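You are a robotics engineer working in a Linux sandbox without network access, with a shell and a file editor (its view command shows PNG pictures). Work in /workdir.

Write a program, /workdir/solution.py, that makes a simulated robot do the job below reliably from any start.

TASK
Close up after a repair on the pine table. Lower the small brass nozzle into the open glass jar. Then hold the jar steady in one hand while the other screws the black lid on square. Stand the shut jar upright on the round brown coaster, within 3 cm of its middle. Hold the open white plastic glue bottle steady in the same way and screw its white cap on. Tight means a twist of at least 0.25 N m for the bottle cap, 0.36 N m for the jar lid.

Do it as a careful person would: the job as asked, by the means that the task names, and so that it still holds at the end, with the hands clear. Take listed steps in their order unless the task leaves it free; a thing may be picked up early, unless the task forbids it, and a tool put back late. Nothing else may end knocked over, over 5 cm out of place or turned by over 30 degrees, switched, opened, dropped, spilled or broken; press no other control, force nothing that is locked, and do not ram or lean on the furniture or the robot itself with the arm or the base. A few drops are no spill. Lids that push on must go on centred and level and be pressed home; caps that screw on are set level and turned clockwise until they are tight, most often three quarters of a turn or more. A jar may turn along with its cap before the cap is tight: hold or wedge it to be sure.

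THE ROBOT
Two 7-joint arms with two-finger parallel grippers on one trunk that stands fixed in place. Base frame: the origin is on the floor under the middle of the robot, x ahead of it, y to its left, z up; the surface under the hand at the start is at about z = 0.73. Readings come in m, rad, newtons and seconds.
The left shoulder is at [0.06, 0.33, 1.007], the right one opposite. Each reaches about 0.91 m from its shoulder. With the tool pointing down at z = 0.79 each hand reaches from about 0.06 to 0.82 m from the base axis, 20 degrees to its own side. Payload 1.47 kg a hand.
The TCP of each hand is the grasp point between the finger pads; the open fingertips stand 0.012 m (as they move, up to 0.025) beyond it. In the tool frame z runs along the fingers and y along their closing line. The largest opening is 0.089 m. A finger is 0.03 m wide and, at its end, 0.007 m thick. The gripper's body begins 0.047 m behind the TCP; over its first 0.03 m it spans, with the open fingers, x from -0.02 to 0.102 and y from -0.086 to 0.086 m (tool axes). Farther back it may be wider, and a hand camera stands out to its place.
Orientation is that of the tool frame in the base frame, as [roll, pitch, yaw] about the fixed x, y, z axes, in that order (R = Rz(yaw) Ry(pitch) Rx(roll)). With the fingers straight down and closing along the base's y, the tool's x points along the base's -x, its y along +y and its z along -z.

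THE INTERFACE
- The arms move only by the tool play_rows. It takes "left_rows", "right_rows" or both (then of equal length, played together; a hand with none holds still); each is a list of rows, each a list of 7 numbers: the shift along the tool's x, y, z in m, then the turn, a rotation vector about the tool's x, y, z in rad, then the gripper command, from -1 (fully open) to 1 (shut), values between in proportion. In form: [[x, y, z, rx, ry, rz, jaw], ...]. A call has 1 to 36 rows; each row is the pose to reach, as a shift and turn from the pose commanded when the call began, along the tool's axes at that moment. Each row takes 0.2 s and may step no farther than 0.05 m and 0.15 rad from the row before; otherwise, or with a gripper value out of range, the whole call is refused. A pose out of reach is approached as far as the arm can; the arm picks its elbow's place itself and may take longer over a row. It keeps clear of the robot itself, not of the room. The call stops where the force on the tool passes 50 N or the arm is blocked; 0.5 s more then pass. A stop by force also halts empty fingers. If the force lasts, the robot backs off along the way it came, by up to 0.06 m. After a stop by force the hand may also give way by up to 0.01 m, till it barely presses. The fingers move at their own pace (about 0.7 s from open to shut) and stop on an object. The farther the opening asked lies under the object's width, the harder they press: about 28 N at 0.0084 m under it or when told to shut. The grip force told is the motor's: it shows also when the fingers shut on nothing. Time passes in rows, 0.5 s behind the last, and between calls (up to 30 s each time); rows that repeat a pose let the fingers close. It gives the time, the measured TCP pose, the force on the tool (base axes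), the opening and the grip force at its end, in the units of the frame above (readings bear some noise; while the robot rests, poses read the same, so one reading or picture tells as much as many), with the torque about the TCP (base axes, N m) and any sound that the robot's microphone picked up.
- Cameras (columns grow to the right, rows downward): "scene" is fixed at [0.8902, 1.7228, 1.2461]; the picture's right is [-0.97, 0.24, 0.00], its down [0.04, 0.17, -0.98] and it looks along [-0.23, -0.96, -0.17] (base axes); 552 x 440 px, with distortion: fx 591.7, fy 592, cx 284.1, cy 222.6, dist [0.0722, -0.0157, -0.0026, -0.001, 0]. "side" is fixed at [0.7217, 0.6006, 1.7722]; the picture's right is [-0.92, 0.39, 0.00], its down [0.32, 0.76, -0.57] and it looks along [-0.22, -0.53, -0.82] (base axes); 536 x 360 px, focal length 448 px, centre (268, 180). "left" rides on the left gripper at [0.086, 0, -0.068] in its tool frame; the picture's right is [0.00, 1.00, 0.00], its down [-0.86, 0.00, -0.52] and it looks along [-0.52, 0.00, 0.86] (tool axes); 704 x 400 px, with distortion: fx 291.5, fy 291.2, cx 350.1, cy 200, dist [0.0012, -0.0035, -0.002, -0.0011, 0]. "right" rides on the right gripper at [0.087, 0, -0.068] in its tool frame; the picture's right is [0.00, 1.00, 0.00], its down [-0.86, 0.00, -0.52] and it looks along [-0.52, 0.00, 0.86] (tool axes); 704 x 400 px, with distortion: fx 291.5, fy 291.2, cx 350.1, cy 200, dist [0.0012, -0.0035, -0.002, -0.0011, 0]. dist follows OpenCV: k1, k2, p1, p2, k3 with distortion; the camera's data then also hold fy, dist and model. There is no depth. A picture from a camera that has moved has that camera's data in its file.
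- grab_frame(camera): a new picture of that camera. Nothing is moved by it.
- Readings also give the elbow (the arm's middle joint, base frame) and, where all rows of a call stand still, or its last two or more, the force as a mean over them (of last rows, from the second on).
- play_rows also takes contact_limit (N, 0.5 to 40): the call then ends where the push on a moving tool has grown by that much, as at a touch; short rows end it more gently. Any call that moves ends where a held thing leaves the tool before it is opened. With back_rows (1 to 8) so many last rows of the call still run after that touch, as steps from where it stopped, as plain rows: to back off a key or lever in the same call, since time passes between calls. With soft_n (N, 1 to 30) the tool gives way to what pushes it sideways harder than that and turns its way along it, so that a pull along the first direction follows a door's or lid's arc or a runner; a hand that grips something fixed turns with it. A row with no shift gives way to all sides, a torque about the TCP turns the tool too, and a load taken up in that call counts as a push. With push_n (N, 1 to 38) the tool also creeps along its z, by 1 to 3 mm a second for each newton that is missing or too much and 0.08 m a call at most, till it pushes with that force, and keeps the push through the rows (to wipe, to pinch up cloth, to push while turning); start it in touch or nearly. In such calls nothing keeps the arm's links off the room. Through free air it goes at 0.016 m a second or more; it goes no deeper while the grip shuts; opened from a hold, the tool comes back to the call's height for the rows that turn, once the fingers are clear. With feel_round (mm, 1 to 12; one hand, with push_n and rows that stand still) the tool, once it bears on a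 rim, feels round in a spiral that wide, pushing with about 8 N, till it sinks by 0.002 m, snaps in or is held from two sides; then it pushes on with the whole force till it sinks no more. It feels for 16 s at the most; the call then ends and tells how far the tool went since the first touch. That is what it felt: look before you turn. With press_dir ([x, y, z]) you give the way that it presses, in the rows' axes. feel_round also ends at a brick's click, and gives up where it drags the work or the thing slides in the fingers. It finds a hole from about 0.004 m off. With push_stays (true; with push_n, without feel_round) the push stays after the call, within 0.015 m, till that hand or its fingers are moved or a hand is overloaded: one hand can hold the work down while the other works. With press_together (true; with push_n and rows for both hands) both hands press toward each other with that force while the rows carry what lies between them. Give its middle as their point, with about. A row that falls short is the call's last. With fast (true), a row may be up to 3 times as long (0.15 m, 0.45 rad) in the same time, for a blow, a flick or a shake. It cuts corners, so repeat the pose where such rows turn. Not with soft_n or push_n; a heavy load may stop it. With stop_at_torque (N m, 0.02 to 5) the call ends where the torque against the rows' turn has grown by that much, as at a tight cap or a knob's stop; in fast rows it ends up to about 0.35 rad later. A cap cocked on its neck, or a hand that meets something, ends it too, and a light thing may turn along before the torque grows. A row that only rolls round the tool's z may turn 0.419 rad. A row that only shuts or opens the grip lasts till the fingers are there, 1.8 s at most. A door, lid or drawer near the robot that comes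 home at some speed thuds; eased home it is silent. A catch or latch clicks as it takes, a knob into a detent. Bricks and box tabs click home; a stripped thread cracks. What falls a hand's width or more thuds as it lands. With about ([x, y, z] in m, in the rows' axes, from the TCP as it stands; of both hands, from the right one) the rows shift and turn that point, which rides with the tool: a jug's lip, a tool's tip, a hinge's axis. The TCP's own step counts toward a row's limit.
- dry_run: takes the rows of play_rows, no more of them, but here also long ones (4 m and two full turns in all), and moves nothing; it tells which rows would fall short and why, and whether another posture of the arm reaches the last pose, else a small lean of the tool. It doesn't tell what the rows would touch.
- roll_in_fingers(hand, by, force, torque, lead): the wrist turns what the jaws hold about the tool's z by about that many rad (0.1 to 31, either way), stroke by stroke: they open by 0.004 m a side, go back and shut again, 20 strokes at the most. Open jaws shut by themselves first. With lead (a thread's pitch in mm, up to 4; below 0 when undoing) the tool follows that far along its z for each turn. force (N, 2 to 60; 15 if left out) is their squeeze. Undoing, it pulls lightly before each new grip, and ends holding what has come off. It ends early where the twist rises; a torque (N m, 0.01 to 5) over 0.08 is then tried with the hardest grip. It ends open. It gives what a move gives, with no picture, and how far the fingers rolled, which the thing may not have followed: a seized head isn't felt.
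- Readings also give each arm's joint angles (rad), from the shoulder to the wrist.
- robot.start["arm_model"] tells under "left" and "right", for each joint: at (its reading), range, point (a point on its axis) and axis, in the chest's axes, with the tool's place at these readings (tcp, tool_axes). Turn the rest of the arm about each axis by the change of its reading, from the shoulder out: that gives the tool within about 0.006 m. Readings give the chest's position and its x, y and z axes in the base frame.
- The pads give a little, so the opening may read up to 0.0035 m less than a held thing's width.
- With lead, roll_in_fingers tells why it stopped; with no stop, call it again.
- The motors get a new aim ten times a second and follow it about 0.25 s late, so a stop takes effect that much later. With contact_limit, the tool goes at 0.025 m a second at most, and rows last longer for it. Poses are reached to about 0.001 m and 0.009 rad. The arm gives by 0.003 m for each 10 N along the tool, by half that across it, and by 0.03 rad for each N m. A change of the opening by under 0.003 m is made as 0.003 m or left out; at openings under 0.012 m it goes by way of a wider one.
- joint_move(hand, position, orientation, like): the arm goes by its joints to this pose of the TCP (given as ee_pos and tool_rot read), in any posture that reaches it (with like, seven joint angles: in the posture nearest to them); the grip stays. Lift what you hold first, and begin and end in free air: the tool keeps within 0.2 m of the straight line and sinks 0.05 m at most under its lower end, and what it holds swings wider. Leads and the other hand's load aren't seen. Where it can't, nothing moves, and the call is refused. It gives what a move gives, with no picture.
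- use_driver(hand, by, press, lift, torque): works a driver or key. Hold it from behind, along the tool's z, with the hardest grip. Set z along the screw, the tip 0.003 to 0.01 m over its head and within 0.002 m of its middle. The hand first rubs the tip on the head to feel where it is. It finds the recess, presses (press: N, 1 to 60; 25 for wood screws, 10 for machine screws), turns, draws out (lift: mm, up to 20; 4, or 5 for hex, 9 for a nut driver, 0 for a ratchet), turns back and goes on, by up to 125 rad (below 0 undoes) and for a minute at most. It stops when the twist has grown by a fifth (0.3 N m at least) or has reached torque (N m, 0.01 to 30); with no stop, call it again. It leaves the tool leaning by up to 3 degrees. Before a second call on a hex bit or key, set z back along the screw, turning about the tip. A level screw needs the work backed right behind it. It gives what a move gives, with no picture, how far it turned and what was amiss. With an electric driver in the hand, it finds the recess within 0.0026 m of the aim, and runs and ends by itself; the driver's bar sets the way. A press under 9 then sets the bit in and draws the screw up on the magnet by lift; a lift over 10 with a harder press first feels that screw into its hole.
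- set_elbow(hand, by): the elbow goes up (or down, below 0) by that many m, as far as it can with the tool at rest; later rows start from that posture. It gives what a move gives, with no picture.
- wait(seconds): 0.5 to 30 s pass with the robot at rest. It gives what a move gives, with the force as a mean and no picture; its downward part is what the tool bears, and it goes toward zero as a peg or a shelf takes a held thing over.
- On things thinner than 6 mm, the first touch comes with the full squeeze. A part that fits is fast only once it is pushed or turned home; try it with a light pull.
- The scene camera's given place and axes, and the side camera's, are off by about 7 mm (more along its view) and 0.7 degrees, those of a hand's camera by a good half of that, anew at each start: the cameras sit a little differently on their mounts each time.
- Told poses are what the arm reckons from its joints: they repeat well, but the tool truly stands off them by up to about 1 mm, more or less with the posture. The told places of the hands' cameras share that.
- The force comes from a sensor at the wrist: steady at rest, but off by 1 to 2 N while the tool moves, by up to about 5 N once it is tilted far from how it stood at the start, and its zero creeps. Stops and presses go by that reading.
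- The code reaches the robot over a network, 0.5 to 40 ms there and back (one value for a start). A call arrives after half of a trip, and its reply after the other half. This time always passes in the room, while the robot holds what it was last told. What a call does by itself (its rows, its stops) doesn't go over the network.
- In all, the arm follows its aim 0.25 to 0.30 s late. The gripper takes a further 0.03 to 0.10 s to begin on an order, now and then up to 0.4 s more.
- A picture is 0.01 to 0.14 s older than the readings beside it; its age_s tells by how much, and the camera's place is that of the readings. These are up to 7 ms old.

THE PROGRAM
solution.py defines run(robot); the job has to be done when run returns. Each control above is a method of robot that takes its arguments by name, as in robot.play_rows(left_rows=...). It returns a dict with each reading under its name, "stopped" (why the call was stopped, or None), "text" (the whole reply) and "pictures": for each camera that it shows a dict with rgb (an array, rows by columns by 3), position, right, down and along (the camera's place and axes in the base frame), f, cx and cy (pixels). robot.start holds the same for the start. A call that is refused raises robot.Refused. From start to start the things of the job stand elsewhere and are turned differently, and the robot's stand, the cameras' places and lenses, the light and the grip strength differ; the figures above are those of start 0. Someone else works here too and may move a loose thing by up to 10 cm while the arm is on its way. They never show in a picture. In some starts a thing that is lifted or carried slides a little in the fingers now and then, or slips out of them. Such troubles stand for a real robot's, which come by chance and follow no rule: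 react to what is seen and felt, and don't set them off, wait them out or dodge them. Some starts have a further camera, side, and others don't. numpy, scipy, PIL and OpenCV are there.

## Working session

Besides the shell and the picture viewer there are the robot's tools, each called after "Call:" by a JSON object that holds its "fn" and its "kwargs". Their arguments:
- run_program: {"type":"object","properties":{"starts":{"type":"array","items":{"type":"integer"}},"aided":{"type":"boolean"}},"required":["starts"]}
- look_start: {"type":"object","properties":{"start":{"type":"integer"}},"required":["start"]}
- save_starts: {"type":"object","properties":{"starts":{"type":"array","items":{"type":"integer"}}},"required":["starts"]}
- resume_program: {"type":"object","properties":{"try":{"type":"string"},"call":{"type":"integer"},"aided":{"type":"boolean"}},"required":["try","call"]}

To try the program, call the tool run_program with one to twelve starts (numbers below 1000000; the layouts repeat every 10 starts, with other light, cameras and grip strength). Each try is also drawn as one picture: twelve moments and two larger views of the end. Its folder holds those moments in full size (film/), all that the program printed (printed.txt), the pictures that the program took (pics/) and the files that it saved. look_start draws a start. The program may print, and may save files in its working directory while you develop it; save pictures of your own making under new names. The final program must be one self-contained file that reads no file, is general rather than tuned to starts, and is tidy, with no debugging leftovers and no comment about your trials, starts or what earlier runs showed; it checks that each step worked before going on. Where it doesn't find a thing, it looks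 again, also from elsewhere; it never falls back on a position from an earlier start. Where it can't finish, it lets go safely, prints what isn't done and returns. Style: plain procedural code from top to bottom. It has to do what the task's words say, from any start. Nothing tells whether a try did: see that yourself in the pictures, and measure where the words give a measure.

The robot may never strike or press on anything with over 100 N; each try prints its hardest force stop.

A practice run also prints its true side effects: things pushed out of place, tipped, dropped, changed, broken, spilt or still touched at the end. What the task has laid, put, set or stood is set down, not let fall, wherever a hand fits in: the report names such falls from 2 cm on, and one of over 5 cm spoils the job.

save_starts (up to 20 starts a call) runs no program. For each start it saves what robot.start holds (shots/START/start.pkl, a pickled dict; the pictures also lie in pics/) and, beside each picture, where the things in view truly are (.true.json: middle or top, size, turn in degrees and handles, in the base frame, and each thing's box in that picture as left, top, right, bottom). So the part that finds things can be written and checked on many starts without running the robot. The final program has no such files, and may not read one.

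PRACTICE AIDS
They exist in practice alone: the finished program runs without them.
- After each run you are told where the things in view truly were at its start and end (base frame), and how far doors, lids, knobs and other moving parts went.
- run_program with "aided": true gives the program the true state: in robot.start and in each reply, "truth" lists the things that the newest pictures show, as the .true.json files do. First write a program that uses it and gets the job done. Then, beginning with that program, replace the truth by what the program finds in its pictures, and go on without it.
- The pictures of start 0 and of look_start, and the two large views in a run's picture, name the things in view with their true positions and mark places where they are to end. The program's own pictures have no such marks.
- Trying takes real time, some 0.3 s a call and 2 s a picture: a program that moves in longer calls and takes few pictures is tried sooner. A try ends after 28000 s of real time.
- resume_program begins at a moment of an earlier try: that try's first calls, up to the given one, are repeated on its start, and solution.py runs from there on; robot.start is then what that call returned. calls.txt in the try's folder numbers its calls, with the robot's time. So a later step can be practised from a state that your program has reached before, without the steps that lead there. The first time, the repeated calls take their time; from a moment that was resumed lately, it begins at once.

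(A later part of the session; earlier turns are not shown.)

```bash
cd /workdir; cat src/5_talk.py src/6_handle.py
```

```text
# ---------------------------------------------------------------- looking

# Places from the table's middle to look down on, with the hand and the heading that suit them.
SURVEY = [("left", (-0.17, 0.2), 0), ("right", (0.12, -0.27), 180), ("right", (-0.17, -0.2), 0),
          ("left", (0.02, 0.28), 180), ("right", (-0.12, -0.05), 90), ("left", (-0.2, 0.05), -90),
          ("right", (-0.05, -0.3), -90), ("left", (-0.22, 0.3), 90)]


def find_room(cell, views):
    """Finds the table and the laptop, and from them all that the arms keep away from."""
    views = [uncluttered(view, "table") for view in views]
    fits = [sharpen(views, next(best_places(views, kind, on_table((0.6, 0)), 0.24, 0.012, TURNS[kind], 0.015)), 0.012)
            for kind in ("table", "laptop")]
    (table, edges), (laptop, sides) = ((fit.foot, turn_z(fit.turn)) for fit in fits)
    room = SimpleNamespace(table=(table, edges, TABLE_HALF), laptop=(laptop, sides, LAPTOP_HALF + (0.002, 0.002, 0.011)),
                           corner=(table + edges @ (0.34, 0.36, 0), edges, np.array([0.2, 0.25, 0])),
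                           screen=(laptop + sides @ (0.157, 0, 0.135), sides @ Rotation.from_rotvec([0, 0.23, 0]).as_matrix(),
                                   np.array([0.008, 0.185, 0.135])))
    wall = (table + edges @ (0, -0.964, 0), edges, np.array([2, 0.5, 2]))
    back = (table + edges @ (0.8, 0, 0), edges, np.array([0.5, 2, 2]))
    lamp = (table + edges @ (0.405, 0.43, 0), edges, np.array([0.2, 0.25, 0.45]))
    platform = (np.array([-0.04, 0, 0.64]), np.eye(3), np.array([0.2, 0.45, 0.1]))
    mast = (np.array([-0.06, 0, 1.2]), np.eye(3), np.array([0.12, 0.09, 0.6]))
    room.boxes, cell.room = [room.laptop, room.screen, wall, back, lamp, platform, mast], room
    return min(fit.score for fit in fits)


def make_eye(cell, hand):
    picture, (here, tool) = cell.now["pictures"][hand], pose_of(cell, hand)
    return SimpleNamespace(place=(picture["position"] - here) @ tool, view=picture["along"] @ tool, error=np.zeros(6))


def view_from(cell, hand, spot, distance, heading, lean):
    """Takes the hand's camera to this far from a spot, as nearly at the heading and the lean as may be, for a view."""
    eye = cell.eyes[hand]
    frames = [(tool_frame(heading + turn, lean + tilt), 2.5 * abs(turn) + 4 * tilt)
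              for turn in HEADINGS[::2] - math.pi for tilt in (0, 0.27, 0.54) if lean + tilt < 0.3]
    poses = [(spot - frame @ (eye.place + distance * eye.view), frame, cost) for frame, cost in frames]
    options = postures(cell, hand, poses, like=at_ease(cell, hand), tries=300)
    if not options or options[0].cost > 4:
        park(cell, OTHER[hand])
        options = postures(cell, hand, poses, like=at_ease(cell, hand), tries=300)
    travel(cell, options)
    return take_view(cell, hand)


def survey(cell):
    """Looks over the table and finds all loose things anew, from further places where some are missing."""
    views = []
    for hand, spot, heading in SURVEY:
        middle, axes, _ = cell.room.table
        if cell.grips[hand] < FULL_OPENING:
            set_grip(cell, hand, FULL_OPENING)
        views.append(view_from(cell, hand, middle + axes[:, :2] @ spot, 0.42, math.radians(heading), -0.54))
        if len(views) >= 3:
            if not cell.calibrated:
                find_room(cell, cell.first_views + views)
            cell.things = {}
            for name in cell.loose:
                found = find(cell, views, name, middle, 0.45)
                cell.things.update({name: found} if found else {})
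            if len(cell.things) == len(cell.loose):
                break
    return views


def calibrate(cell, views):
    """Finds how the hands' cameras sit on their mounts, as what makes all views agree on where the things are."""
    sightings = [(view, k, found.foot + level_of(found.kind) * UP)
                 for view in views for k, (name, thing) in enumerate(cell.things.items())
                 for found in [find(cell, [view], name, thing.foot, 0.016)]
                 if found and found.share > 0.75 and found.kind == thing.kind and name != "coaster"]
    rays = [view.axes @ (point - view.place) for view, _, point in sightings]

    def misfits(unknowns):
        errors, places = dict(zip(HANDS, unknowns[:12].reshape(2, 6))), unknowns[12:].reshape(-1, 2)
        for view in views:
            aim(view, errors[view.camera])
        misses = [(view.axes @ (np.append(places[k], point[2]) - view.place), ray) for (view, k, point), ray in zip(sightings, rays)]
        return np.concatenate([unknowns[:12] / np.tile(np.repeat([0.003, 0.005], 3), 2), (unknowns - guess)[12:] / 0.05]
                              + [(seen[:2] / seen[2] - ray[:2] / ray[2]) / 0.003 for seen, ray in misses])

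    guess = np.concatenate([np.zeros(12)] + [thing.foot[:2] for thing in cell.things.values()])
    fit = least_squares(misfits, guess, loss="soft_l1", x_scale=0.001)
    for hand, error in zip(HANDS, fit.x[:12].reshape(2, 6)):
        cell.eyes[hand].error = error
    for thing, place in zip(cell.things.values(), fit.x[12:].reshape(-1, 2)):
        thing.foot = np.append(place, thing.foot[2])
    return sightings, misfits(fit.x)


# ---------------------------------------------------------------- taking and placing

FROM_ABOVE = [(0, 0.05), (0.11, 0.09)]
FROM_BESIDE = [(0, 0.04), (0.04, 0.05)]
SIDE_LEAN = math.radians(-85)


def wide(name):
    """The opening with which the fingers go round a thing."""
    return float(np.clip(WIDTHS[name] + 0.022, 0.044, FULL_OPENING))


def pinch(name, foot, frame, height=None):
    """Where the TCP goes to take a small thing; a leaning finger takes it with its lower corner."""
    slope = frame[2, 0]
    tip = foot + ((height or PINCH_HEIGHTS[name]) + 0.004 * abs(slope)) * UP + 0.012 * np.clip(4 * slope, -1, 1) * frame[:, 0]
    return tip - fingertip(WIDTHS[name]) * frame[:, 2]


def clasp(foot, height, frame):
    """Where the TCP goes to take a vessel from the side."""
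    return foot + height * UP - 0.008 * frame[:, 2]


def load_of(thing, place, frame):
    """A thing as balls in the frame of the tool that takes it from this pose."""
    balls, bottom = [], 0.0
    for radius, top in SHAPES[thing.kind]:
        size = min(radius, (top - bottom) / 2, 0.012)
        for height in np.linspace(bottom + size, top - size, math.ceil((top - bottom) / 0.022)):
            for heading in HEADINGS[::3]:
                centre = thing.foot + turn_z(heading) @ (radius - size, 0, height)
                balls.append([*(centre - place) @ frame, size, LOAD])
        bottom = top
    return np.array(balls)


def hands_for(place):
    return HANDS if place[1] > 0.08 else HANDS[::-1]


def free_spots(cell, near, busy=NO_PARTNER):
    """A few places on the bare table with room for a hand, as (foot, cost); busy is an arm to stay away from."""
    x, y = np.meshgrid(np.arange(0.28, 0.62, 0.02), np.arange(-0.44, 0.45, 0.02))
    spots = np.stack([x.ravel(), y.ravel(), np.full(x.size, TABLE)], 1)
    room = np.minimum(footing(cell, spots) + 0.06, ball_gaps(spots + 0.1 * UP, 0, busy[0][0], busy[1]))
    for middle, axes, half in cell.room.boxes:
        room = np.minimum(room, outside(np.abs((spots + 0.1 * UP - middle) @ axes) - half))
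    for thing in cell.things.values():
        room = np.minimum(room, np.linalg.norm(spots - thing.foot, axis=1) - SHAPES[thing.kind][0][0])
    costs = 5 * np.linalg.norm((spots - near)[:, :2], axis=1) + 60 * np.maximum(0, 0.13 - room)
    chosen = []
    for k in np.argsort(costs):
        if len(chosen) < 4 and all(math.dist(spots[k], foot) > 0.05 for foot, _ in chosen):
            chosen.append((spots[k], costs[k]))
    return chosen


def come_down(cell, name, option):
    """Goes in along the approach and looks at each stop; False where things are not where the plan had them."""
    planned = {key: thing.foot for key, thing in cell.things.items()}
    stops = option.stops
    for k in (2,) if cell.held[option.hand] in ("lid", "cap") else (2, 1):
        if k == 1 and touch_down(cell, option.hand, option.stops[k], option.frame) > 0.004:
            raise Setback(f"the {option.hand} hand met something on its way down to the {name}")
        look_at(cell, option.hand, name)
        if any(math.dist(cell.things[key].foot, foot) > 0.007 for key, foot in planned.items()):
            slide(cell, option.hand, option.stops[-1], option.frame)
            return False
        option.stops = stops + cell.things[name].foot - planned[name]
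    return True


def reach(cell, name, planner, *arguments):
    """Brings a hand to the last stop before a thing, planning anew while that is found elsewhere.

    Returns the option that was taken, or None where the planner has none.
    """
    for _ in range(5):
        options = planner(cell, name, *arguments)
        if not options:
            return None
        option = travel(cell, options)
        if not cell.held[option.hand]:
            set_grip(cell, option.hand, wide(name))
        if come_down(cell, name, option):
            slide_to(cell, option.hand, option.stops[1], option.frame, contact_limit=8)
            settle(cell, option.hand, option.stops[1], option.frame)
            return option
    raise Setback(f"the {name} was found somewhere else at every look")


def grasp(cell, name, option):
    if touch_down(cell, option.hand, option.stops[0], option.frame) > 0.003:
        raise Setback(f"the {option.hand} hand met something on its way round the {name}")
    settle(cell, option.hand, option.stops[0], option.frame)
    squeeze(cell, option.hand, name)


def squeeze(cell, hand, name):
    width = set_grip(cell, hand, 0.0)
    if not -0.0045 < width - WIDTHS[name] < (0.012 if name == "nozzle" else 0.004):
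        raise Setback(f"the {hand} hand shut to {width:.3f} m, which is not the {name}'s width")


def take(cell, name, option):
    grasp(cell, name, option)
    cell.held[option.hand] = name
    cell.loads[option.hand] = load_of(cell.things.pop(name), option.stops[0], option.frame)
    slide_to(cell, option.hand, option.stops[1], option.frame)


def let_go(cell, hand, opening):
    cell.held[hand], cell.loads[hand] = None, NO_LOAD
    return set_grip(cell, hand, opening)


def back_out(cell, option):
    for stop in option.stops[1:]:
        slide_to(cell, option.hand, stop, option.frame)


def carry_options(cell, hand, name, grips, goals, onto):
    """A way to take a thing and stand it at one of the goals (foot, cost), as an option with its route and its put.

    The grips (place, frame) differ only by a turn about the upright.
    """
    thing, rest = cell.things[name], without(cell, name)
    approach = FROM_BESIDE if name in VESSELS else FROM_ABOVE
    picks = postures(cell, hand, [(*grip, 0) for grip in grips], approach, tries=50 * len(grips) + 100,
                     opening=wide(name), target=name)
    if not picks:
        return []
    place, frame = grips[0]
    load = load_of(thing, place, frame)
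    poses = [(foot + turn_z(heading) @ (place - thing.foot), turn_z(heading) @ frame, cost)
             for foot, cost in goals for heading in HEADINGS]
    puts = postures(rest, hand, poses, [approach[0], (0, 0.07)], picks[0].joints[0], tries=2000,
                    opening=WIDTHS[name] + 0.012, load=load, target=onto or name)
    pairs = [(pick.cost + put.cost + 2 * swing(pick.joints[1], put.joints[1]), pick, put) for pick in picks for put in puts]
    for _, pick, put in sorted(pairs, key=lambda pair: pair[0])[:12]:
        pick.route = carry_route(rest, hand, pick.joints[1], put.joints[1], load, WIDTHS[name], 10)
        if pick.route:
            pick.put, pick.goal = put, goals[put.index // len(HEADINGS)][0]
            return [pick]
    return []


def shifting_options(cell, name, goals, onto=None):
    """A way to carry a standing thing to one of the goals, with as square a grip as there is room for."""
    foot = cell.things[name].foot
    for hand in hands_for(goals[0][0] if onto else foot):
        park(cell, OTHER[hand])
        for lean in np.radians((-85, -65, -45) if name in VESSELS else (0, -20, 20, -35, 35, -50)):
            frames = [tool_frame(heading, lean) for heading in HEADINGS]
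            grips = [(clasp(foot, VESSELS[name].holds[0], frame) if name in VESSELS else pinch(name, foot, frame), frame)
                     for frame in frames]
            options = carry_options(cell, hand, name, grips, goals, onto)
            if options:
                return options
    return []


def set_down(cell, name, put):
    settle(cell, put.hand, put.stops[1], put.frame)
    if not -0.011 < touch_down(cell, put.hand, put.stops[0], put.frame, 0.013) < 0.02:
        raise Setback(f"the {name} did not touch down where it should")
    let_go(cell, put.hand, cell.now[put.hand + "_opening"] + 0.012)


def shift(cell, name, goals, onto=None):
    """Takes a standing thing and sets it down at one of the goals."""
    thing = cell.things[name]
    pick = reach(cell, name, shifting_options, goals, onto)
    if pick is None:
        raise Setback(f"no way was found to carry the {name}")
    take(cell, name, pick)
    if not pass_through(cell, pick.hand, pick.route):
        raise Setback(f"the {pick.hand} arm could not follow its way with the {name}")
    set_down(cell, name, pick.put)
    cell.things[name], thing.foot = thing, pick.goal
    back_out(cell, pick.put)


def put_aside(cell, hand):
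    """Sets what the hand holds down on the nearest free spot."""
    if clearance(cell, hand, joints_of(cell, hand))[0] < 0:
        lift_clear(cell, hand)
    name, load, (here, tool) = cell.held[hand], cell.loads[hand], pose_of(cell, hand)
    balls = load[:, :3] @ tool.T
    sole = np.append(balls[:, :2].mean(0), (balls[:, 2] - load[:, 3]).min())
    poses = [(foot - turn_z(heading) @ sole, turn_z(heading) @ tool, cost)
             for foot, cost in free_spots(cell, here) for heading in HEADINGS]
    set_down(cell, name, travel(cell, postures(cell, hand, poses, [(0, 0.05)], target=name)))
```

```bash
cd /workdir; cat src/7_task.py src/8_run.py
```

```text
# ---------------------------------------------------------------- the nozzle

NOZZLE_DEPTH = 0.006  # with the nozzle between them, only the fingers' thin ends fit into the jar's mouth


def pick_options(cell, name, hand, like, **scene):
    """Ways to take a small thing from straight above."""
    foot = cell.things[name].foot
    poses = [(pinch(name, foot, tool_frame(heading)), tool_frame(heading), 0) for heading in HEADINGS]
    return postures(cell, hand, poses, FROM_ABOVE, like, opening=wide(name), target=name, **scene)


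def nozzle_grips(nozzle):
    """Sets of grips (place, frame, cost), each with the hand's pose at the jar's mouth as (offset from its middle, frame).

    A standing nozzle is taken by its stem. A lying one is taken by its base, and goes in tip first.
    """
    if nozzle.kind == "nozzle":
        yield ([(pinch("nozzle", nozzle.foot, tool_frame(heading)), tool_frame(heading), 0) for heading in HEADINGS],
               ((fingertip(WIDTHS["nozzle"]) - NOZZLE_DEPTH) * UP, tool_frame(0)))
        return
    base, tipping = nozzle.foot - turn_z(nozzle.turn) @ (0.014, 0, 0), Rotation.from_rotvec([0, 1.05, 0]).as_matrix()
    for turn, lean in np.radians([(180, -45), (0, 35), (180, -60), (180, -25), (0, 15), (180, 0), (0, 0)]):
        frames = [(tool_frame(nozzle.turn + turn + askew, lean), 5 * abs(askew)) for askew in (0, -0.3, 0.3)]
        frame = tipping @ tool_frame(turn, lean)
        offset = tipping @ pinch("nozzle", np.array([-0.012, 0, -0.009]), tool_frame(turn, lean), 0.002)
        fingers = hand_balls(0.024, NO_LOAD)
        offset[2] = 0.002 - (fingers[:, :3] @ frame[2] - fingers[:, 3])[fingers[:, 4] == FINGER].min()
        yield [(pinch("nozzle", base, grip, 0.002), grip, cost) for grip, cost in frames], (offset, frame)


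def mouth_options(cell, name, hand, hang):
    """Ways to hang the nozzle into the jar's mouth."""
    mouth = cell.things[name].foot + VESSELS[name].rim * UP
    poses = [(mouth + turn_z(heading) @ hang[0], turn_z(heading) @ hang[1], 0) for heading in HEADINGS]
    return postures(cell, hand, poses, [(0, 0.048), (0, 0.035)], opening=0.03, target=name)


def nozzle_options(cell, name):
    """Ways to take the nozzle with a hand that then reaches the jar's mouth."""
    for hand in hands_for((cell.things[name].foot + cell.things["jar"].foot) / 2):
        park(cell, OTHER[hand])
        for grips, hang in nozzle_grips(cell.things[name]):
            mouths = mouth_options(without(cell, name), "jar", hand, hang)
            picks = mouths and postures(cell, hand, grips, FROM_ABOVE, mouths[0].joints[-1], opening=wide(name), target=name)
            for pick in picks:
                pick.hang = hang
            if picks:
                return picks
    return []


def lower_nozzle(cell):
    pick = reach(cell, "nozzle", nozzle_options)
    if pick is None and cell.things["nozzle"].kind == "nozzle":
        shift(cell, "nozzle", free_spots(without(cell, "nozzle"), cell.things["jar"].foot))
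        pick = reach(cell, "nozzle", nozzle_options)
    if pick is None:
        raise Setback("no way was found to take the nozzle")
    take(cell, "nozzle", pick)
    mouth = reach(cell, "jar", mouth_options, pick.hand, pick.hang)
    if mouth is None:
        raise Setback("the jar's mouth cannot be reached")
    if touch_down(cell, pick.hand, mouth.stops[0], mouth.frame) > NOZZLE_DEPTH + 0.004:
        raise Setback("the nozzle did not go into the jar's mouth")
    for extra in (0.005, 0.009):
        let_go(cell, pick.hand, cell.now[pick.hand + "_opening"] + extra)
        if set_grip(cell, pick.hand, 0.0) < 0.003:
            break
    else:
        raise Setback("the nozzle did not leave the fingers")
    back_out(cell, mouth)
    cell.loose.remove("nozzle")


# ---------------------------------------------------------------- screwing

LONGEST_STROKE = 2.1


def turn_options(cell, name, hand, like, **scene):
    """Ways to screw a closure onto a vessel from above, each with the longest clockwise stroke that is clear."""
    arm, vessel = cell.arms[hand], VESSELS[name]
    seat = cell.things[name].foot + vessel.seat * UP
    poses = [(pinch(vessel.closure, seat, tool_frame(heading)), tool_frame(heading), 0) for heading in HEADINGS]
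    scene.update(opening=WIDTHS[vessel.closure] + 0.01, target=name)
    options = postures(cell, hand, poses, [(0, 0.015), (0, 0.06)], like, **scene)[:40]
    if not options:
        return []
    joints, places, frames = (np.array(column) for column in zip(*((o.joints[0], o.stops[0], o.frame) for o in options)))
    track, good = follow(arm, joints, places, turn_z(-LONGEST_STROKE) @ frames)
    flat = track.reshape(-1, 7)
    clear = (clearance(cell, hand, flat, **scene) > WORK_GAP + 0.002) & (strain(arm, flat) < 1.6)
    strokes = LONGEST_STROKE * np.cumprod(good & clear.reshape(good.shape), axis=1).mean(1)
    for option, stroke in zip(options, strokes):
        option.stroke, option.cost = stroke, option.cost + 5 / max(stroke, 0.1)
    return sorted((option for option in options if option.stroke > 0.5), key=lambda option: option.cost)


def hold_options(cell, name):
    """Ways to hold a vessel from the side that leave the other hand room to fetch the closure and to screw it on."""
    vessel, foot = VESSELS[name], cell.things[name].foot
    for hand in HANDS:
        park(cell, hand)
    frames = [tool_frame(heading, SIDE_LEAN) for heading in HEADINGS]
    poses = [(clasp(foot, height, frame), frame, 0) for height in vessel.holds for frame in frames]
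    holds = [hold for hand in HANDS for hold in postures(cell, hand, poses, FROM_BESIDE, tries=1500,
                                                         opening=wide(name), target=name)]
    options = []
    for hold in sorted(holds, key=lambda hold: hold.cost)[:30]:
        other, partner = OTHER[hold.hand], robot_balls(cell, hold.hand, hold.joints[0], WIDTHS[name])
        turns = turn_options(without(cell, vessel.closure), name, other, None, partner=partner)
        if not turns:
            continue
        hold.turn, hold.partner, hold.cost = turns[0], partner, hold.cost + turns[0].cost
        if vessel.closure in cell.things:
            picks = pick_options(cell, vessel.closure, other, hold.turn.joints[-1], partner=partner)
            if not picks:
                continue
            hold.cost += picks[0].cost
        options.append(hold)
        if len(options) == 4:
            break
    best = min(options, key=lambda hold: hold.cost, default=None)
    return sorted((hold for hold in options if hold.hand == best.hand), key=lambda hold: hold.cost)


def make_room(cell, name):
    """Puts a vessel's closure where it is in neither hand's way, or else stands the vessel somewhere more open."""
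    closure = VESSELS[name].closure
    rest = without(cell, closure)
    holds = hold_options(rest, name) if closure in cell.things else []
    if holds:
        side = (0, 0.1 if holds[0].hand == "right" else -0.1, 0)
        shift(cell, closure, free_spots(rest, cell.things[name].foot + side, holds[0].partner))
    else:
        shift(cell, name, free_spots(without(cell, name), np.array([0.42, 0.0, TABLE])))


def set_on(cell, name, turn):
    """Lowers the closure over the neck, feeling for it where it lands on the rim."""
    hand, vessel = turn.hand, VESSELS[name]
    above = touch_down(cell, hand, turn.stops[0], turn.frame, 0.004)
    if above > 0.004:
        play(cell, hand, np.zeros((3, 6)), push_n=6, feel_round=5)
        above = pose_of(cell, hand)[0][2] - turn.stops[0][2]
    if above > 0.006:
        raise Setback(f"the {vessel.closure} stayed {above:.3f} m above its seat")
    turn.stops[:, :2] = pose_of(cell, hand)[0][:2]


def regrip(cell, closure, turn):
    """Opens, goes back to the start of the stroke and grips again; returns the twist read with open fingers."""
    let_go(cell, turn.hand, WIDTHS[closure] + 0.01)
    here, tool = pose_of(cell, turn.hand)
    angle = Rotation.from_matrix(tool.T @ turn.frame).as_rotvec()
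    count = math.ceil(max(np.linalg.norm(angle) / 0.14, 1))
    change = np.concatenate([(turn.stops[0] - here) @ tool, angle])
    if play(cell, turn.hand, np.arange(1, count + 1)[:, None] / count * change)["stopped"]:
        raise Setback(f"the {turn.hand} hand was stopped as it turned back")
    settle(cell, turn.hand, turn.stops[0], turn.frame)
    zero = cell.now[turn.hand + "_ft_torque"][2]
    squeeze(cell, turn.hand, closure)
    return zero


def screw(cell, name, turn):
    """Turns the closure clockwise stroke by stroke, and in small steps once it resists, until it is tight."""
    hand, vessel = turn.hand, VESSELS[name]
    total, done, careful = 0.0, turn.stroke, 0
    while total < 16:
        if done > turn.stroke - 0.08:
            zero, done = regrip(cell, vessel.closure, turn), 0.0
        angle = 0.05 if careful else turn.stroke - done
        rows = [(0, 0, 0, 0, 0, part * angle) for part in np.linspace(0, 1, math.ceil(angle / 0.12) + 1)[1:]]
        reply = play(cell, hand, rows + rows[-1:]) if careful else play(cell, hand, rows, push_n=4, stop_at_torque=0.14)
        turned = Rotation.from_matrix(turn.frame.T @ pose_of(cell, hand)[1]).as_rotvec()[2] - done
        total, twist = total + turned, reply[hand + "_ft_torque"][2] - zero
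        done = done + turned if reply["stopped"] or turned > angle - 0.1 else turn.stroke
        careful = 4 if reply["stopped"] or twist > 0.12 else max(0, careful - 1)
        if twist > vessel.twist:
            return total
    raise Setback(f"the {vessel.closure} did not get tight")


def close_up(cell, name):
    closure = VESSELS[name].closure
    for _ in range(3):
        hold = reach(cell, name, hold_options)
        if hold:
            break
        make_room(cell, name)
    else:
        raise Setback(f"no way was found to hold the {name} and screw")
    grasp(cell, name, hold)
    hand, like = OTHER[hold.hand], hold.turn.joints[-1]
    if closure in cell.things:
        pick = reach(cell, closure, pick_options, hand, like)
        if pick is None:
            raise Setback(f"the {closure} cannot be taken from above")
        take(cell, closure, pick)
    turn = reach(cell, name, turn_options, hand, like)
    if turn is None:
        raise Setback(f"the {name}'s neck cannot be reached")
    if cell.held[hand]:
        set_on(cell, name, turn)
        cell.loose.remove(closure)
        cell.things[name].kind = "shut " + name
    screw(cell, name, turn)
    let_go(cell, hand, WIDTHS[closure] + 0.01)
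    back_out(cell, turn)
    park(cell, hand)
    let_go(cell, hold.hand, wide(name))
    back_out(cell, hold)


# ---------------------------------------------------------------- the coaster

def stand_on_coaster(cell):
    middle = cell.things["coaster"].foot + 0.008 * UP
    goals = [(middle, 0)] + [(middle + turn_z(heading) @ (0.012, 0, 0), 1.5) for heading in HEADINGS[::4]]
    shift(cell, "jar", goals, "coaster")


# ---------------------------------------------------------------- the job

def let_go_safely(cell):
    """Sets down what is carried, opens the fingers and lifts both hands, the higher one first."""
    for hand in sorted(HANDS, key=lambda hand: -cell.now[hand + "_ee_pos"][2]):
        try:
            if cell.held[hand]:
                put_aside(cell, hand)
        except Setback as setback:
            print(f"Setback: {setback}.")
            if cell.held[hand]:
                here, tool = pose_of(cell, hand)
                cell.held[hand] = None
                touch_down(cell, hand, on_table(here, 0.02), tool)
        if cell.now[hand + "_gripper_force"] > 10:
            let_go(cell, hand, min(FULL_OPENING, cell.now[hand + "_opening"] + 0.012))
        lift_clear(cell, hand)


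def run(robot):
    cell = SimpleNamespace(robot=robot, now=dict(robot.start), random=np.random.default_rng(1), things={},
                           arms={hand: make_arm(robot.start, hand) for hand in HANDS},
                           grips=dict.fromkeys(HANDS, FULL_OPENING), loads=dict.fromkeys(HANDS, NO_LOAD),
                           held=dict.fromkeys(HANDS), parked=dict.fromkeys(HANDS),
                           loose=["jar", "bottle", "lid", "cap", "nozzle", "coaster"])
    steps = [("lower the nozzle into the jar", lower_nozzle), ("screw the lid on the jar", close_up, "jar"),
             ("stand the jar on the coaster", stand_on_coaster), ("screw the cap on the bottle", close_up, "bottle")]
    find_room(cell)
    setbacks, stale = 0, True
    while steps and setbacks < 8:
        try:
            if stale:
                survey(cell)
            words, step, *arguments = steps[0]
            step(cell, *arguments)
            print(f"Done: {words}.")
            steps, stale = steps[1:], False
        except Setback as setback:
            print(f"Setback: {setback}.")
            setbacks, stale = setbacks + 1, True
            let_go_safely(cell)
    for hand in HANDS:
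        park(cell, hand)
    for words, *_ in steps:
        print(f"Not done: {words}.")
```

```bash
cd /workdir; cat dev/aid.py dev/log.py dev/mock.py dev/mockeyes.py dev/roommodel.py
```

```text
import pickle, time, traceback
NAMES={'spray nozzle':'nozzle','jar of fittings':'jar','coaster':'coaster','wood glue bottle':'bottle','bottle cap':'cap','jar lid':'lid'}
SHOTS=[]; TRUTH={}
def tr(r):
    t={NAMES[t['name']]:t for t in r['truth'] if t['name'] in NAMES}; TRUTH.update(t); return t
def snap(cell,cam,tag):
    r=cell.robot.grab_frame(camera=cam); tr(r)
    SHOTS.append(dict(tag=tag,cam=cam,pic=r['pictures'][cam],truth=dict(TRUTH),seen=list(tr(r)),held=dict(cell.held),state={k:v for k,v in cell.now.items() if k not in('pictures','truth','arm_model','text')}))
    return r
def set_truth(cell,n):
    t=TRUTH[n]; th=cell.things.setdefault(n,SimpleNamespace(shape=SHAPES[n],heading=None))
    th.foot=on_table(t['centre'])
    if n=='nozzle' and t['tilt']>45:
        X,Y=np.meshgrid(*[np.arange(-.025,.025,.001)]*2); P=np.stack([X,Y,0*X],-1)+t['centre']; best=0
        for s in SHOTS:
            if s['truth']['nozzle']['centre']!=t['centre']: continue
            p=s['pic']; d=P-p['position']; z=d@p['along']
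            im=cv2.remap(p['rgb'],(d@p['right']/z*p['f']+p['cx']).astype('f4'),(d@p['down']/z*p['f']+p['cy']).astype('f4'),1).astype(float)
            blue=im[...,2]>1.5*im[...,0]+8
            if blue.sum()>80 and s['tag']=='survey': th.heading=math.atan2(Y[blue].mean(),X[blue].mean())
        th.shape=SHAPES['lying nozzle']; print('lying nozzle',t['centre'],th.heading)
def find_room(cell):
    cell.eyes={h:make_eye(cell,h) for h in HANDS}; tr(cell.robot.start)
    lap=[t for t in cell.robot.start['truth'] if t['name']=='laptop']
    LAP={0:(.705,-.037),1:(.655,-.037),2:(.655,-.037),3:(.605,-.087),4:(.655,-.037),5:(.605,-.037),6:(.655,-.037),7:(.705,-.037),8:(.655,-.037),9:(.705,-.087)}
    CO=[(.877,-.316),(.684,-.351),(.774,-.378),(.642,-.435),(.820,-.385),(.691,-.341),(.753,-.354),(.875,-.418),(.824,-.292),(.873,-.451)]
    l=np.array(LAP[int(np.argmin(np.linalg.norm(np.array(CO)-TRUTH['coaster']['centre'][:2],axis=1)))])
    cell.room=make_room_model(l+(-.055,.02),0,l,0)
    for n in TRUTH: set_truth(cell,n)
def survey(cell):
    mid,ax,_=cell.room.table
    for hand,spot in (('left',(-.18,.2,0)),('right',(.15,-.27,0)),('right',(-.18,-.2,0))):
        set_grip(cell,hand,FULL_OPENING) if cell.grips[hand]<0.08 else 0
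        o=view_options(cell,hand,mid+ax@spot,0.42)
        if not o: park(cell,OTHER[hand]); o=view_options(cell,hand,mid+ax@spot,0.42)
        travel(cell,o); snap(cell,hand,'survey')
    for n in cell.loose: set_truth(cell,n)
    for hand in HANDS:
        if cell.eyes[hand].error is None:
            park(cell,OTHER[hand]); h0=math.atan2(-pose_of(cell,hand)[1][1,0],-pose_of(cell,hand)[1][0,0])
            for k in range(3):
                travel(cell,view_options(cell,hand,cell.things['jar'].foot+0.083*UP,0.21,(0.0,),h0+np.array([-.2,0,.2])+k*2.1)); snap(cell,hand,'calib'); set_truth(cell,'jar')
            cell.eyes[hand].error=0
def look_at(cell,hand,name):
    snap(cell,hand,name)
    for n in cell.things:
        old=cell.things[n].foot; set_truth(cell,n)
        if math.dist(old,cell.things[n].foot)>0.004: print('   moved',n,old,cell.things[n].foot)

def _wrap():
    import functools
    g=globals(); depth=[0]
    def wrap(name):
        f=g[name]
        def w(cell,*a,**k):
            tag=' '.join(str(x) if isinstance(x,str) else getattr(x,'__name__','') for x in a).strip()
            t=time.process_time(); depth[0]+=1
            try:
                r=f(cell,*a,**k)
                return r
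            except Setback as e:
                r='!!'; raise
            finally:
                depth[0]-=1; h=next((x for x in a if isinstance(x,str) and x in HANDS),None) or next((x.hand for x in a if hasattr(x,'hand')),None); n=cell.now
                x=locals().get('r'); x=round(float(x),4) if isinstance(x,(float,np.floating)) else x if isinstance(x,(str,bool)) else len(x) if isinstance(x,list) else ''
                more=f" p={n[h+'_ee_pos']} F={n[h+'_contact_force']} Tz={n[h+'_ft_torque'][2]} o={n[h+'_opening']} {(n['stopped'] or '')[:70]}" if h else ''
                print(f"[{n['time']:.0f}] {' '*depth[0]}{name} {tag} -> {x} cpu {time.process_time()-t:.1f}{more}")
        w.__name__=name; g[name]=w
    for n in 'survey reach grasp take set_down set_on regrip screw back_out touch_down squeeze let_go hold_options shifting_options nozzle_options put_aside'.split(): wrap(n)
    p=g['play']
    def play(cell,hand,steps,**o):
        q0=joints_of(cell,hand); r=p(cell,hand,steps,**o); last=np.array(steps[-1],float)
        if abs(last[5])>0.04 or 'push_n' in o:
            print(f"[{r['time']:.0f}]      turn {last[5]:.2f} {o} z={r[hand+'_ee_pos'][2]} yaw={r[hand+'_tool_rot'][2]} F={r[hand+'_contact_force']} Tz={r[hand+'_ft_torque'][2]} dq={np.round(joints_of(cell,hand)-q0,2)} {(r['stopped'] or '')[:80]}")
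        odd={k:v for k,v in r.items() if 'heard' in k or 'reach' in k or 'short' in k or 'felt' in k or 'feel' in k}
        if odd: print('      ',odd)
        if 'feel_round' in o: print(r['text'][-400:])
        return r
    g['play']=play
    pt=g['pass_through']
    def pass_through(cell,hand,route):
        for q in route:
            q0=joints_of(cell,hand); t=cell.now['time']
            if not pt(cell,hand,[q]):
                print('   JM FAIL',hand,'from',q0.round(3).tolist(),'to',q.round(3).tolist(),'got',cell.now[hand+'_joint angles'],'other',cell.now[OTHER[hand]+'_joint angles'],'gap',clearance(cell,hand,between(q0,q)).min().round(3)); return False
            off=np.abs(joints_of(cell,hand)-q).max(); dt=cell.now['time']-t
            print(f"[{cell.now['time']:.0f}]        jm {hand} move {np.abs(q-q0).max():.2f} off {off:.2f} dt {dt:.1f} p={cell.now[hand+'_ee_pos']}",*( ['from',q0.round(3).tolist(),'to',q.round(3).tolist(),'got',cell.now[hand+'_joint angles']] if off>0.1 else []))
        return True
    g['pass_through']=pass_through
    run0=g['run']
    def run(robot):
        try: run0(robot)
        finally: pickle.dump(SHOTS,open('shots.pkl','wb')); print({n:(t['centre'],t['yaw'],t['tilt']) for n,t in TRUTH.items()})
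    g['run']=run
_wrap()
"""Kinematic mock: python dev/mock.py first last [jitter]"""
import sys,time,glob,traceback; sys.path.insert(0,'/workdir/dev')
from common import load,truth
for f in sorted(glob.glob('/workdir/src/[1-8]*.py')): exec(compile(open(f).read(),f,'exec'))
exec(compile(open('/workdir/dev/mockeyes.py').read(),'mockeyes','exec'))
np.set_printoptions(precision=3,suppress=True,linewidth=200)
LAP={0:(.705,-.037),1:(.655,-.037),2:(.655,-.037),3:(.605,-.087),4:(.655,-.037),5:(.605,-.037),6:(.655,-.037),7:(.705,-.037),8:(.655,-.037),9:(.705,-.087)}
class Mock:
    class Refused(Exception): pass
    def __init__(s,i,jitter):
        s.start=load(i%20); s.lap=LAP[i%10]; T={**truth(i%10),**truth(i%10+10)}
        s.feet={n:on_table(T[n]['centre']) for n in ('jar','bottle','lid','cap','nozzle','coaster')}
        s.room=make_room_model(np.array([s.lap[0]-0.055,s.lap[1]+0.02]),0,np.array(s.lap),0)
        rng=np.random.default_rng(i); s.moved=None; s.lying=rng.uniform(0,6.3) if i>=100 else None
        for n in rng.permutation(list(s.feet))[:jitter]:
            for _ in range(200):
                a=rng.uniform(0,6.3); p=s.feet[n]+rng.uniform(.05,.1)*np.array([math.cos(a),math.sin(a),0])
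                if footing(s,p)>SHAPES[n][0][0]+0.005 and all(math.dist(p,f)>SHAPES[n][0][0]+SHAPES[m][0][0]+0.02 for m,f in s.feet.items() if m!=n): s.feet[n]=p; s.moved=(s.moved or [])+[(str(n),p[:2])]; break
        s.arms={h:make_arm(s.start,h) for h in HANDS}; s.q={h:np.array(s.start[h+'_joint angles']) for h in HANDS}
        s.open={h:0.0888 for h in HANDS}; s.grab={h:None for h in HANDS}; s.t=0; s.calls=0; s.pics=0; s.turned={'lid':0,'cap':0}; s.tz={h:0 for h in HANDS}; s.log=[]
    def pose(s,h):
        (p,),(R,),_=forward(s.arms[h],s.q[h]); return p,R
    def reply(s,stopped=None):
        s.calls+=1; r=dict(stopped=stopped,time=s.t)
        for h in HANDS:
            p,R=s.pose(h); r.update({h+'_ee_pos':p.tolist(),h+'_tool_rot':Rotation.from_matrix(R).as_euler('xyz').tolist(),h+'_joint angles':s.q[h].tolist(),h+'_opening':s.open[h],
              h+'_gripper_force':28 if s.grab[h] else 0,h+'_ft_torque':[0,0,s.tz[h]],h+'_contact_force':[0,0,0]})
        return r
    def carry(s,h):
        if s.grab[h]:
            n,off=s.grab[h]; p,R=s.pose(h); new=p+R@off
            if n=='jar':
                for m in ('lid','nozzle'):
                    if math.dist(s.feet[m][:2],s.feet[n][:2])<0.01: s.feet[m]=s.feet[m]+new-s.feet[n]
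            s.feet[n]=new
    def floor(s,n):
        f=s.feet[n]; d=lambda m: math.dist(f[:2],s.feet[m][:2])
        if n=='jar' and d('coaster')<0.05: return TABLE+0.008
        if n=='lid' and d('jar')<0.01: return TABLE+0.089
        if n=='cap' and d('bottle')<0.01: return TABLE+0.129
        return TABLE
    def joint_move(s,hand,position,orientation,like):
        q,ok=inverse(s.arms[hand],np.array(position),Rotation.from_euler('xyz',orientation).as_matrix(),np.array(like))
        s.t+=1+np.abs(q[0]-s.q[hand]).max(); s.q[hand]=q[0]; s.carry(hand); return s.reply()
    def play_rows(s,left_rows=None,right_rows=None,contact_limit=None,stop_at_torque=None,push_n=None,feel_round=None):
        h='left' if left_rows else 'right'; rows=np.array(left_rows or right_rows); p,R=s.pose(h); stopped=None
        d=np.diff(np.vstack([np.zeros(7),rows]),axis=0)
        assert len(rows)<=36 and np.linalg.norm(d[:,:3],axis=1).max()<=0.05 and np.linalg.norm(d[:,3:6],axis=1).max()<=0.15,rows
        s.t+=0.5+max(0.2*len(rows),np.linalg.norm(rows[-1,:3])/0.025 if contact_limit else 0)
        w=(1-rows[-1,6])/2*0.089; row=rows[-1].copy()
        if s.grab[h] and w>s.open[h]:
            n=s.grab[h][0]; s.grab[h]=None; s.tz[h]=0
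            if s.feet[n][2]-s.floor(n)>0.003 and n!='nozzle': s.log.append(f'{n} fell')
            s.feet[n][2]=s.floor(n)
        if not s.grab[h]:
            if w<s.open[h]:
                for n in (('jar','bottle') if abs(R[2,2])<0.8 and p[2]>TABLE+0.05 else ())+('lid','cap','nozzle'):
                    tip=p+R[:,2]*0.01; f=s.feet[n]
                    if math.dist(tip[:2],f[:2])<0.025 and f[2]<tip[2]<f[2]+SHAPES[n][-1][1]+0.022 and w<WIDTHS[n]<s.open[h]: s.grab[h]=(n,(f-p)@R); w=WIDTHS[n]; break
            s.open[h]=w
        if s.grab[h] and s.grab[h][0] in s.turned and row[5]>0.01 and s.floor(s.grab[h][0])>TABLE:
            n=s.grab[h][0]
            if stop_at_torque and s.turned[n]+row[5]>4.6: row[5]=max(0.02,4.6-s.turned[n]); stopped='torque'
            s.turned[n]+=row[5]; s.tz[h]=max(0.04,1.4*(s.turned[n]-4.45))
        goal=p+R@row[:3]
        if s.grab[h] and goal[2]<p[2]:
            n=s.grab[h][0]; sink=s.floor(n)-(s.feet[n][2]+goal[2]-p[2])
            if sink>0: goal[2]+=sink; stopped='contact' if contact_limit else None
        track,good=follow(s.arms[h],s.q[h],goal[None],(R@Rotation.from_rotvec(row[3:6]).as_matrix())[None])
        if not good[0,-1]: s.log.append('follow failed')
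        s.q[h]=track[0,-1]; s.carry(h); return s.reply(stopped)
if __name__=='__main__':
    a,b=int(sys.argv[1]),int(sys.argv[2]); jitter=int(sys.argv[3]) if len(sys.argv)>3 else 0
    _carry=shift
    def shift(cell,name,*x,**k):
        cell.robot.log.append('carry '+name); return _carry(cell,name,*x,**k)
    _screw=screw
    def screw(cell,name,turn):
        R=pose_of(cell,OTHER[turn.hand])[1]
        cell.robot.log.append(f'{name}: {turn.hand} screws, stroke {turn.stroke:.2f}, hold heading {math.degrees(math.atan2(R[1,2],R[0,2])):.0f}'); return _screw(cell,name,turn)
    def print(*a,**k):
        if 'flush' in k: __builtins__.print(*a,**k)
        elif not a[0].startswith('Done'): r.log.append(a[0])
    for i in range(a,b+1):
        r=Mock(i,jitter); t=time.time()
        try: run(r); end='end'
        except Setback as e: end='SETBACK '+str(e)+' @'+' '.join(f.name for f in traceback.extract_tb(e.__traceback__)[2:])
        ok=math.dist(r.feet['jar'][:2],r.feet['coaster'][:2])<0.03 and min(r.turned.values())>4.6 and math.dist(r.feet['nozzle'][:2],r.feet['jar'][:2])<0.02
        print(i,'OK ' if ok else 'BAD',end,f'sim {r.t:.0f}s calls {r.calls} pics {r.pics} cpu {time.time()-t:.0f}s',r.log,r.moved or '',flush=True)
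def make_room_model(table_xy,table_turn,laptop_xy,laptop_turn):
    T,L=turn_z(table_turn),turn_z(laptop_turn); t,l=on_table(table_xy),on_table(laptop_xy); I=np.eye(3)
    laptop=(l,L,np.array([.13,.185,.019]))
    return SimpleNamespace(table=(t,T,np.array([.365,.45,0])),laptop=laptop,boxes=[(t+T@(0,-.45-.014-.5,0),T,np.array([2,.5,2])),(t+T@(.3+.5,0,0),T,np.array([.5,2,2])),laptop,
      (l+L@(.157,0,.135),L@Rotation.from_rotvec([0,0.23,0]).as_matrix(),np.array([.008,.185,.135])),
      (t+T@(.405,.43,0),T,np.array([.2,.25,.45])),
      (np.array([-0.04,0,0.64]),I,np.array([.2,.45,.1])),(np.array([-0.06,0,1.2]),I,np.array([.12,.09,.6]))])
def find_room(cell): cell.room=cell.robot.room
def survey(cell):
    for n in cell.loose:
        if n not in cell.held.values():
            cell.things[n]=SimpleNamespace(foot=cell.robot.feet[n]+cell.random.normal(0,.002,3)*(1,1,0),shape=cell.things[n].shape if n in cell.things else SHAPES[n],heading=cell.robot.lying if n=="nozzle" else None)
def look_at(cell,hand,name):
    cell.robot.pics+=1; cell.things[name].foot=cell.robot.feet[name].copy()
def make_room_model(table_xy,table_turn,laptop_xy,laptop_turn):
    T,L=turn_z(table_turn),turn_z(laptop_turn); t,l=on_table(table_xy),on_table(laptop_xy); I=np.eye(3)
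    laptop=(l,L,np.array([.13,.185,.019]))
    return SimpleNamespace(table=(t,T,np.array([.365,.45,0])),laptop=laptop,boxes=[(t+T@(0,-.45-.014-.5,0),T,np.array([2,.5,2])),(t+T@(.3+.5,0,0),T,np.array([.5,2,2])),laptop,
      (l+L@(.157,0,.135),L@Rotation.from_rotvec([0,0.23,0]).as_matrix(),np.array([.008,.185,.135])),
      (t+T@(.405,.43,0),T,np.array([.2,.25,.45])),
      (np.array([-0.04,0,0.64]),I,np.array([.2,.45,.1])),(np.array([-0.06,0,1.2]),I,np.array([.12,.09,.6]))])
```

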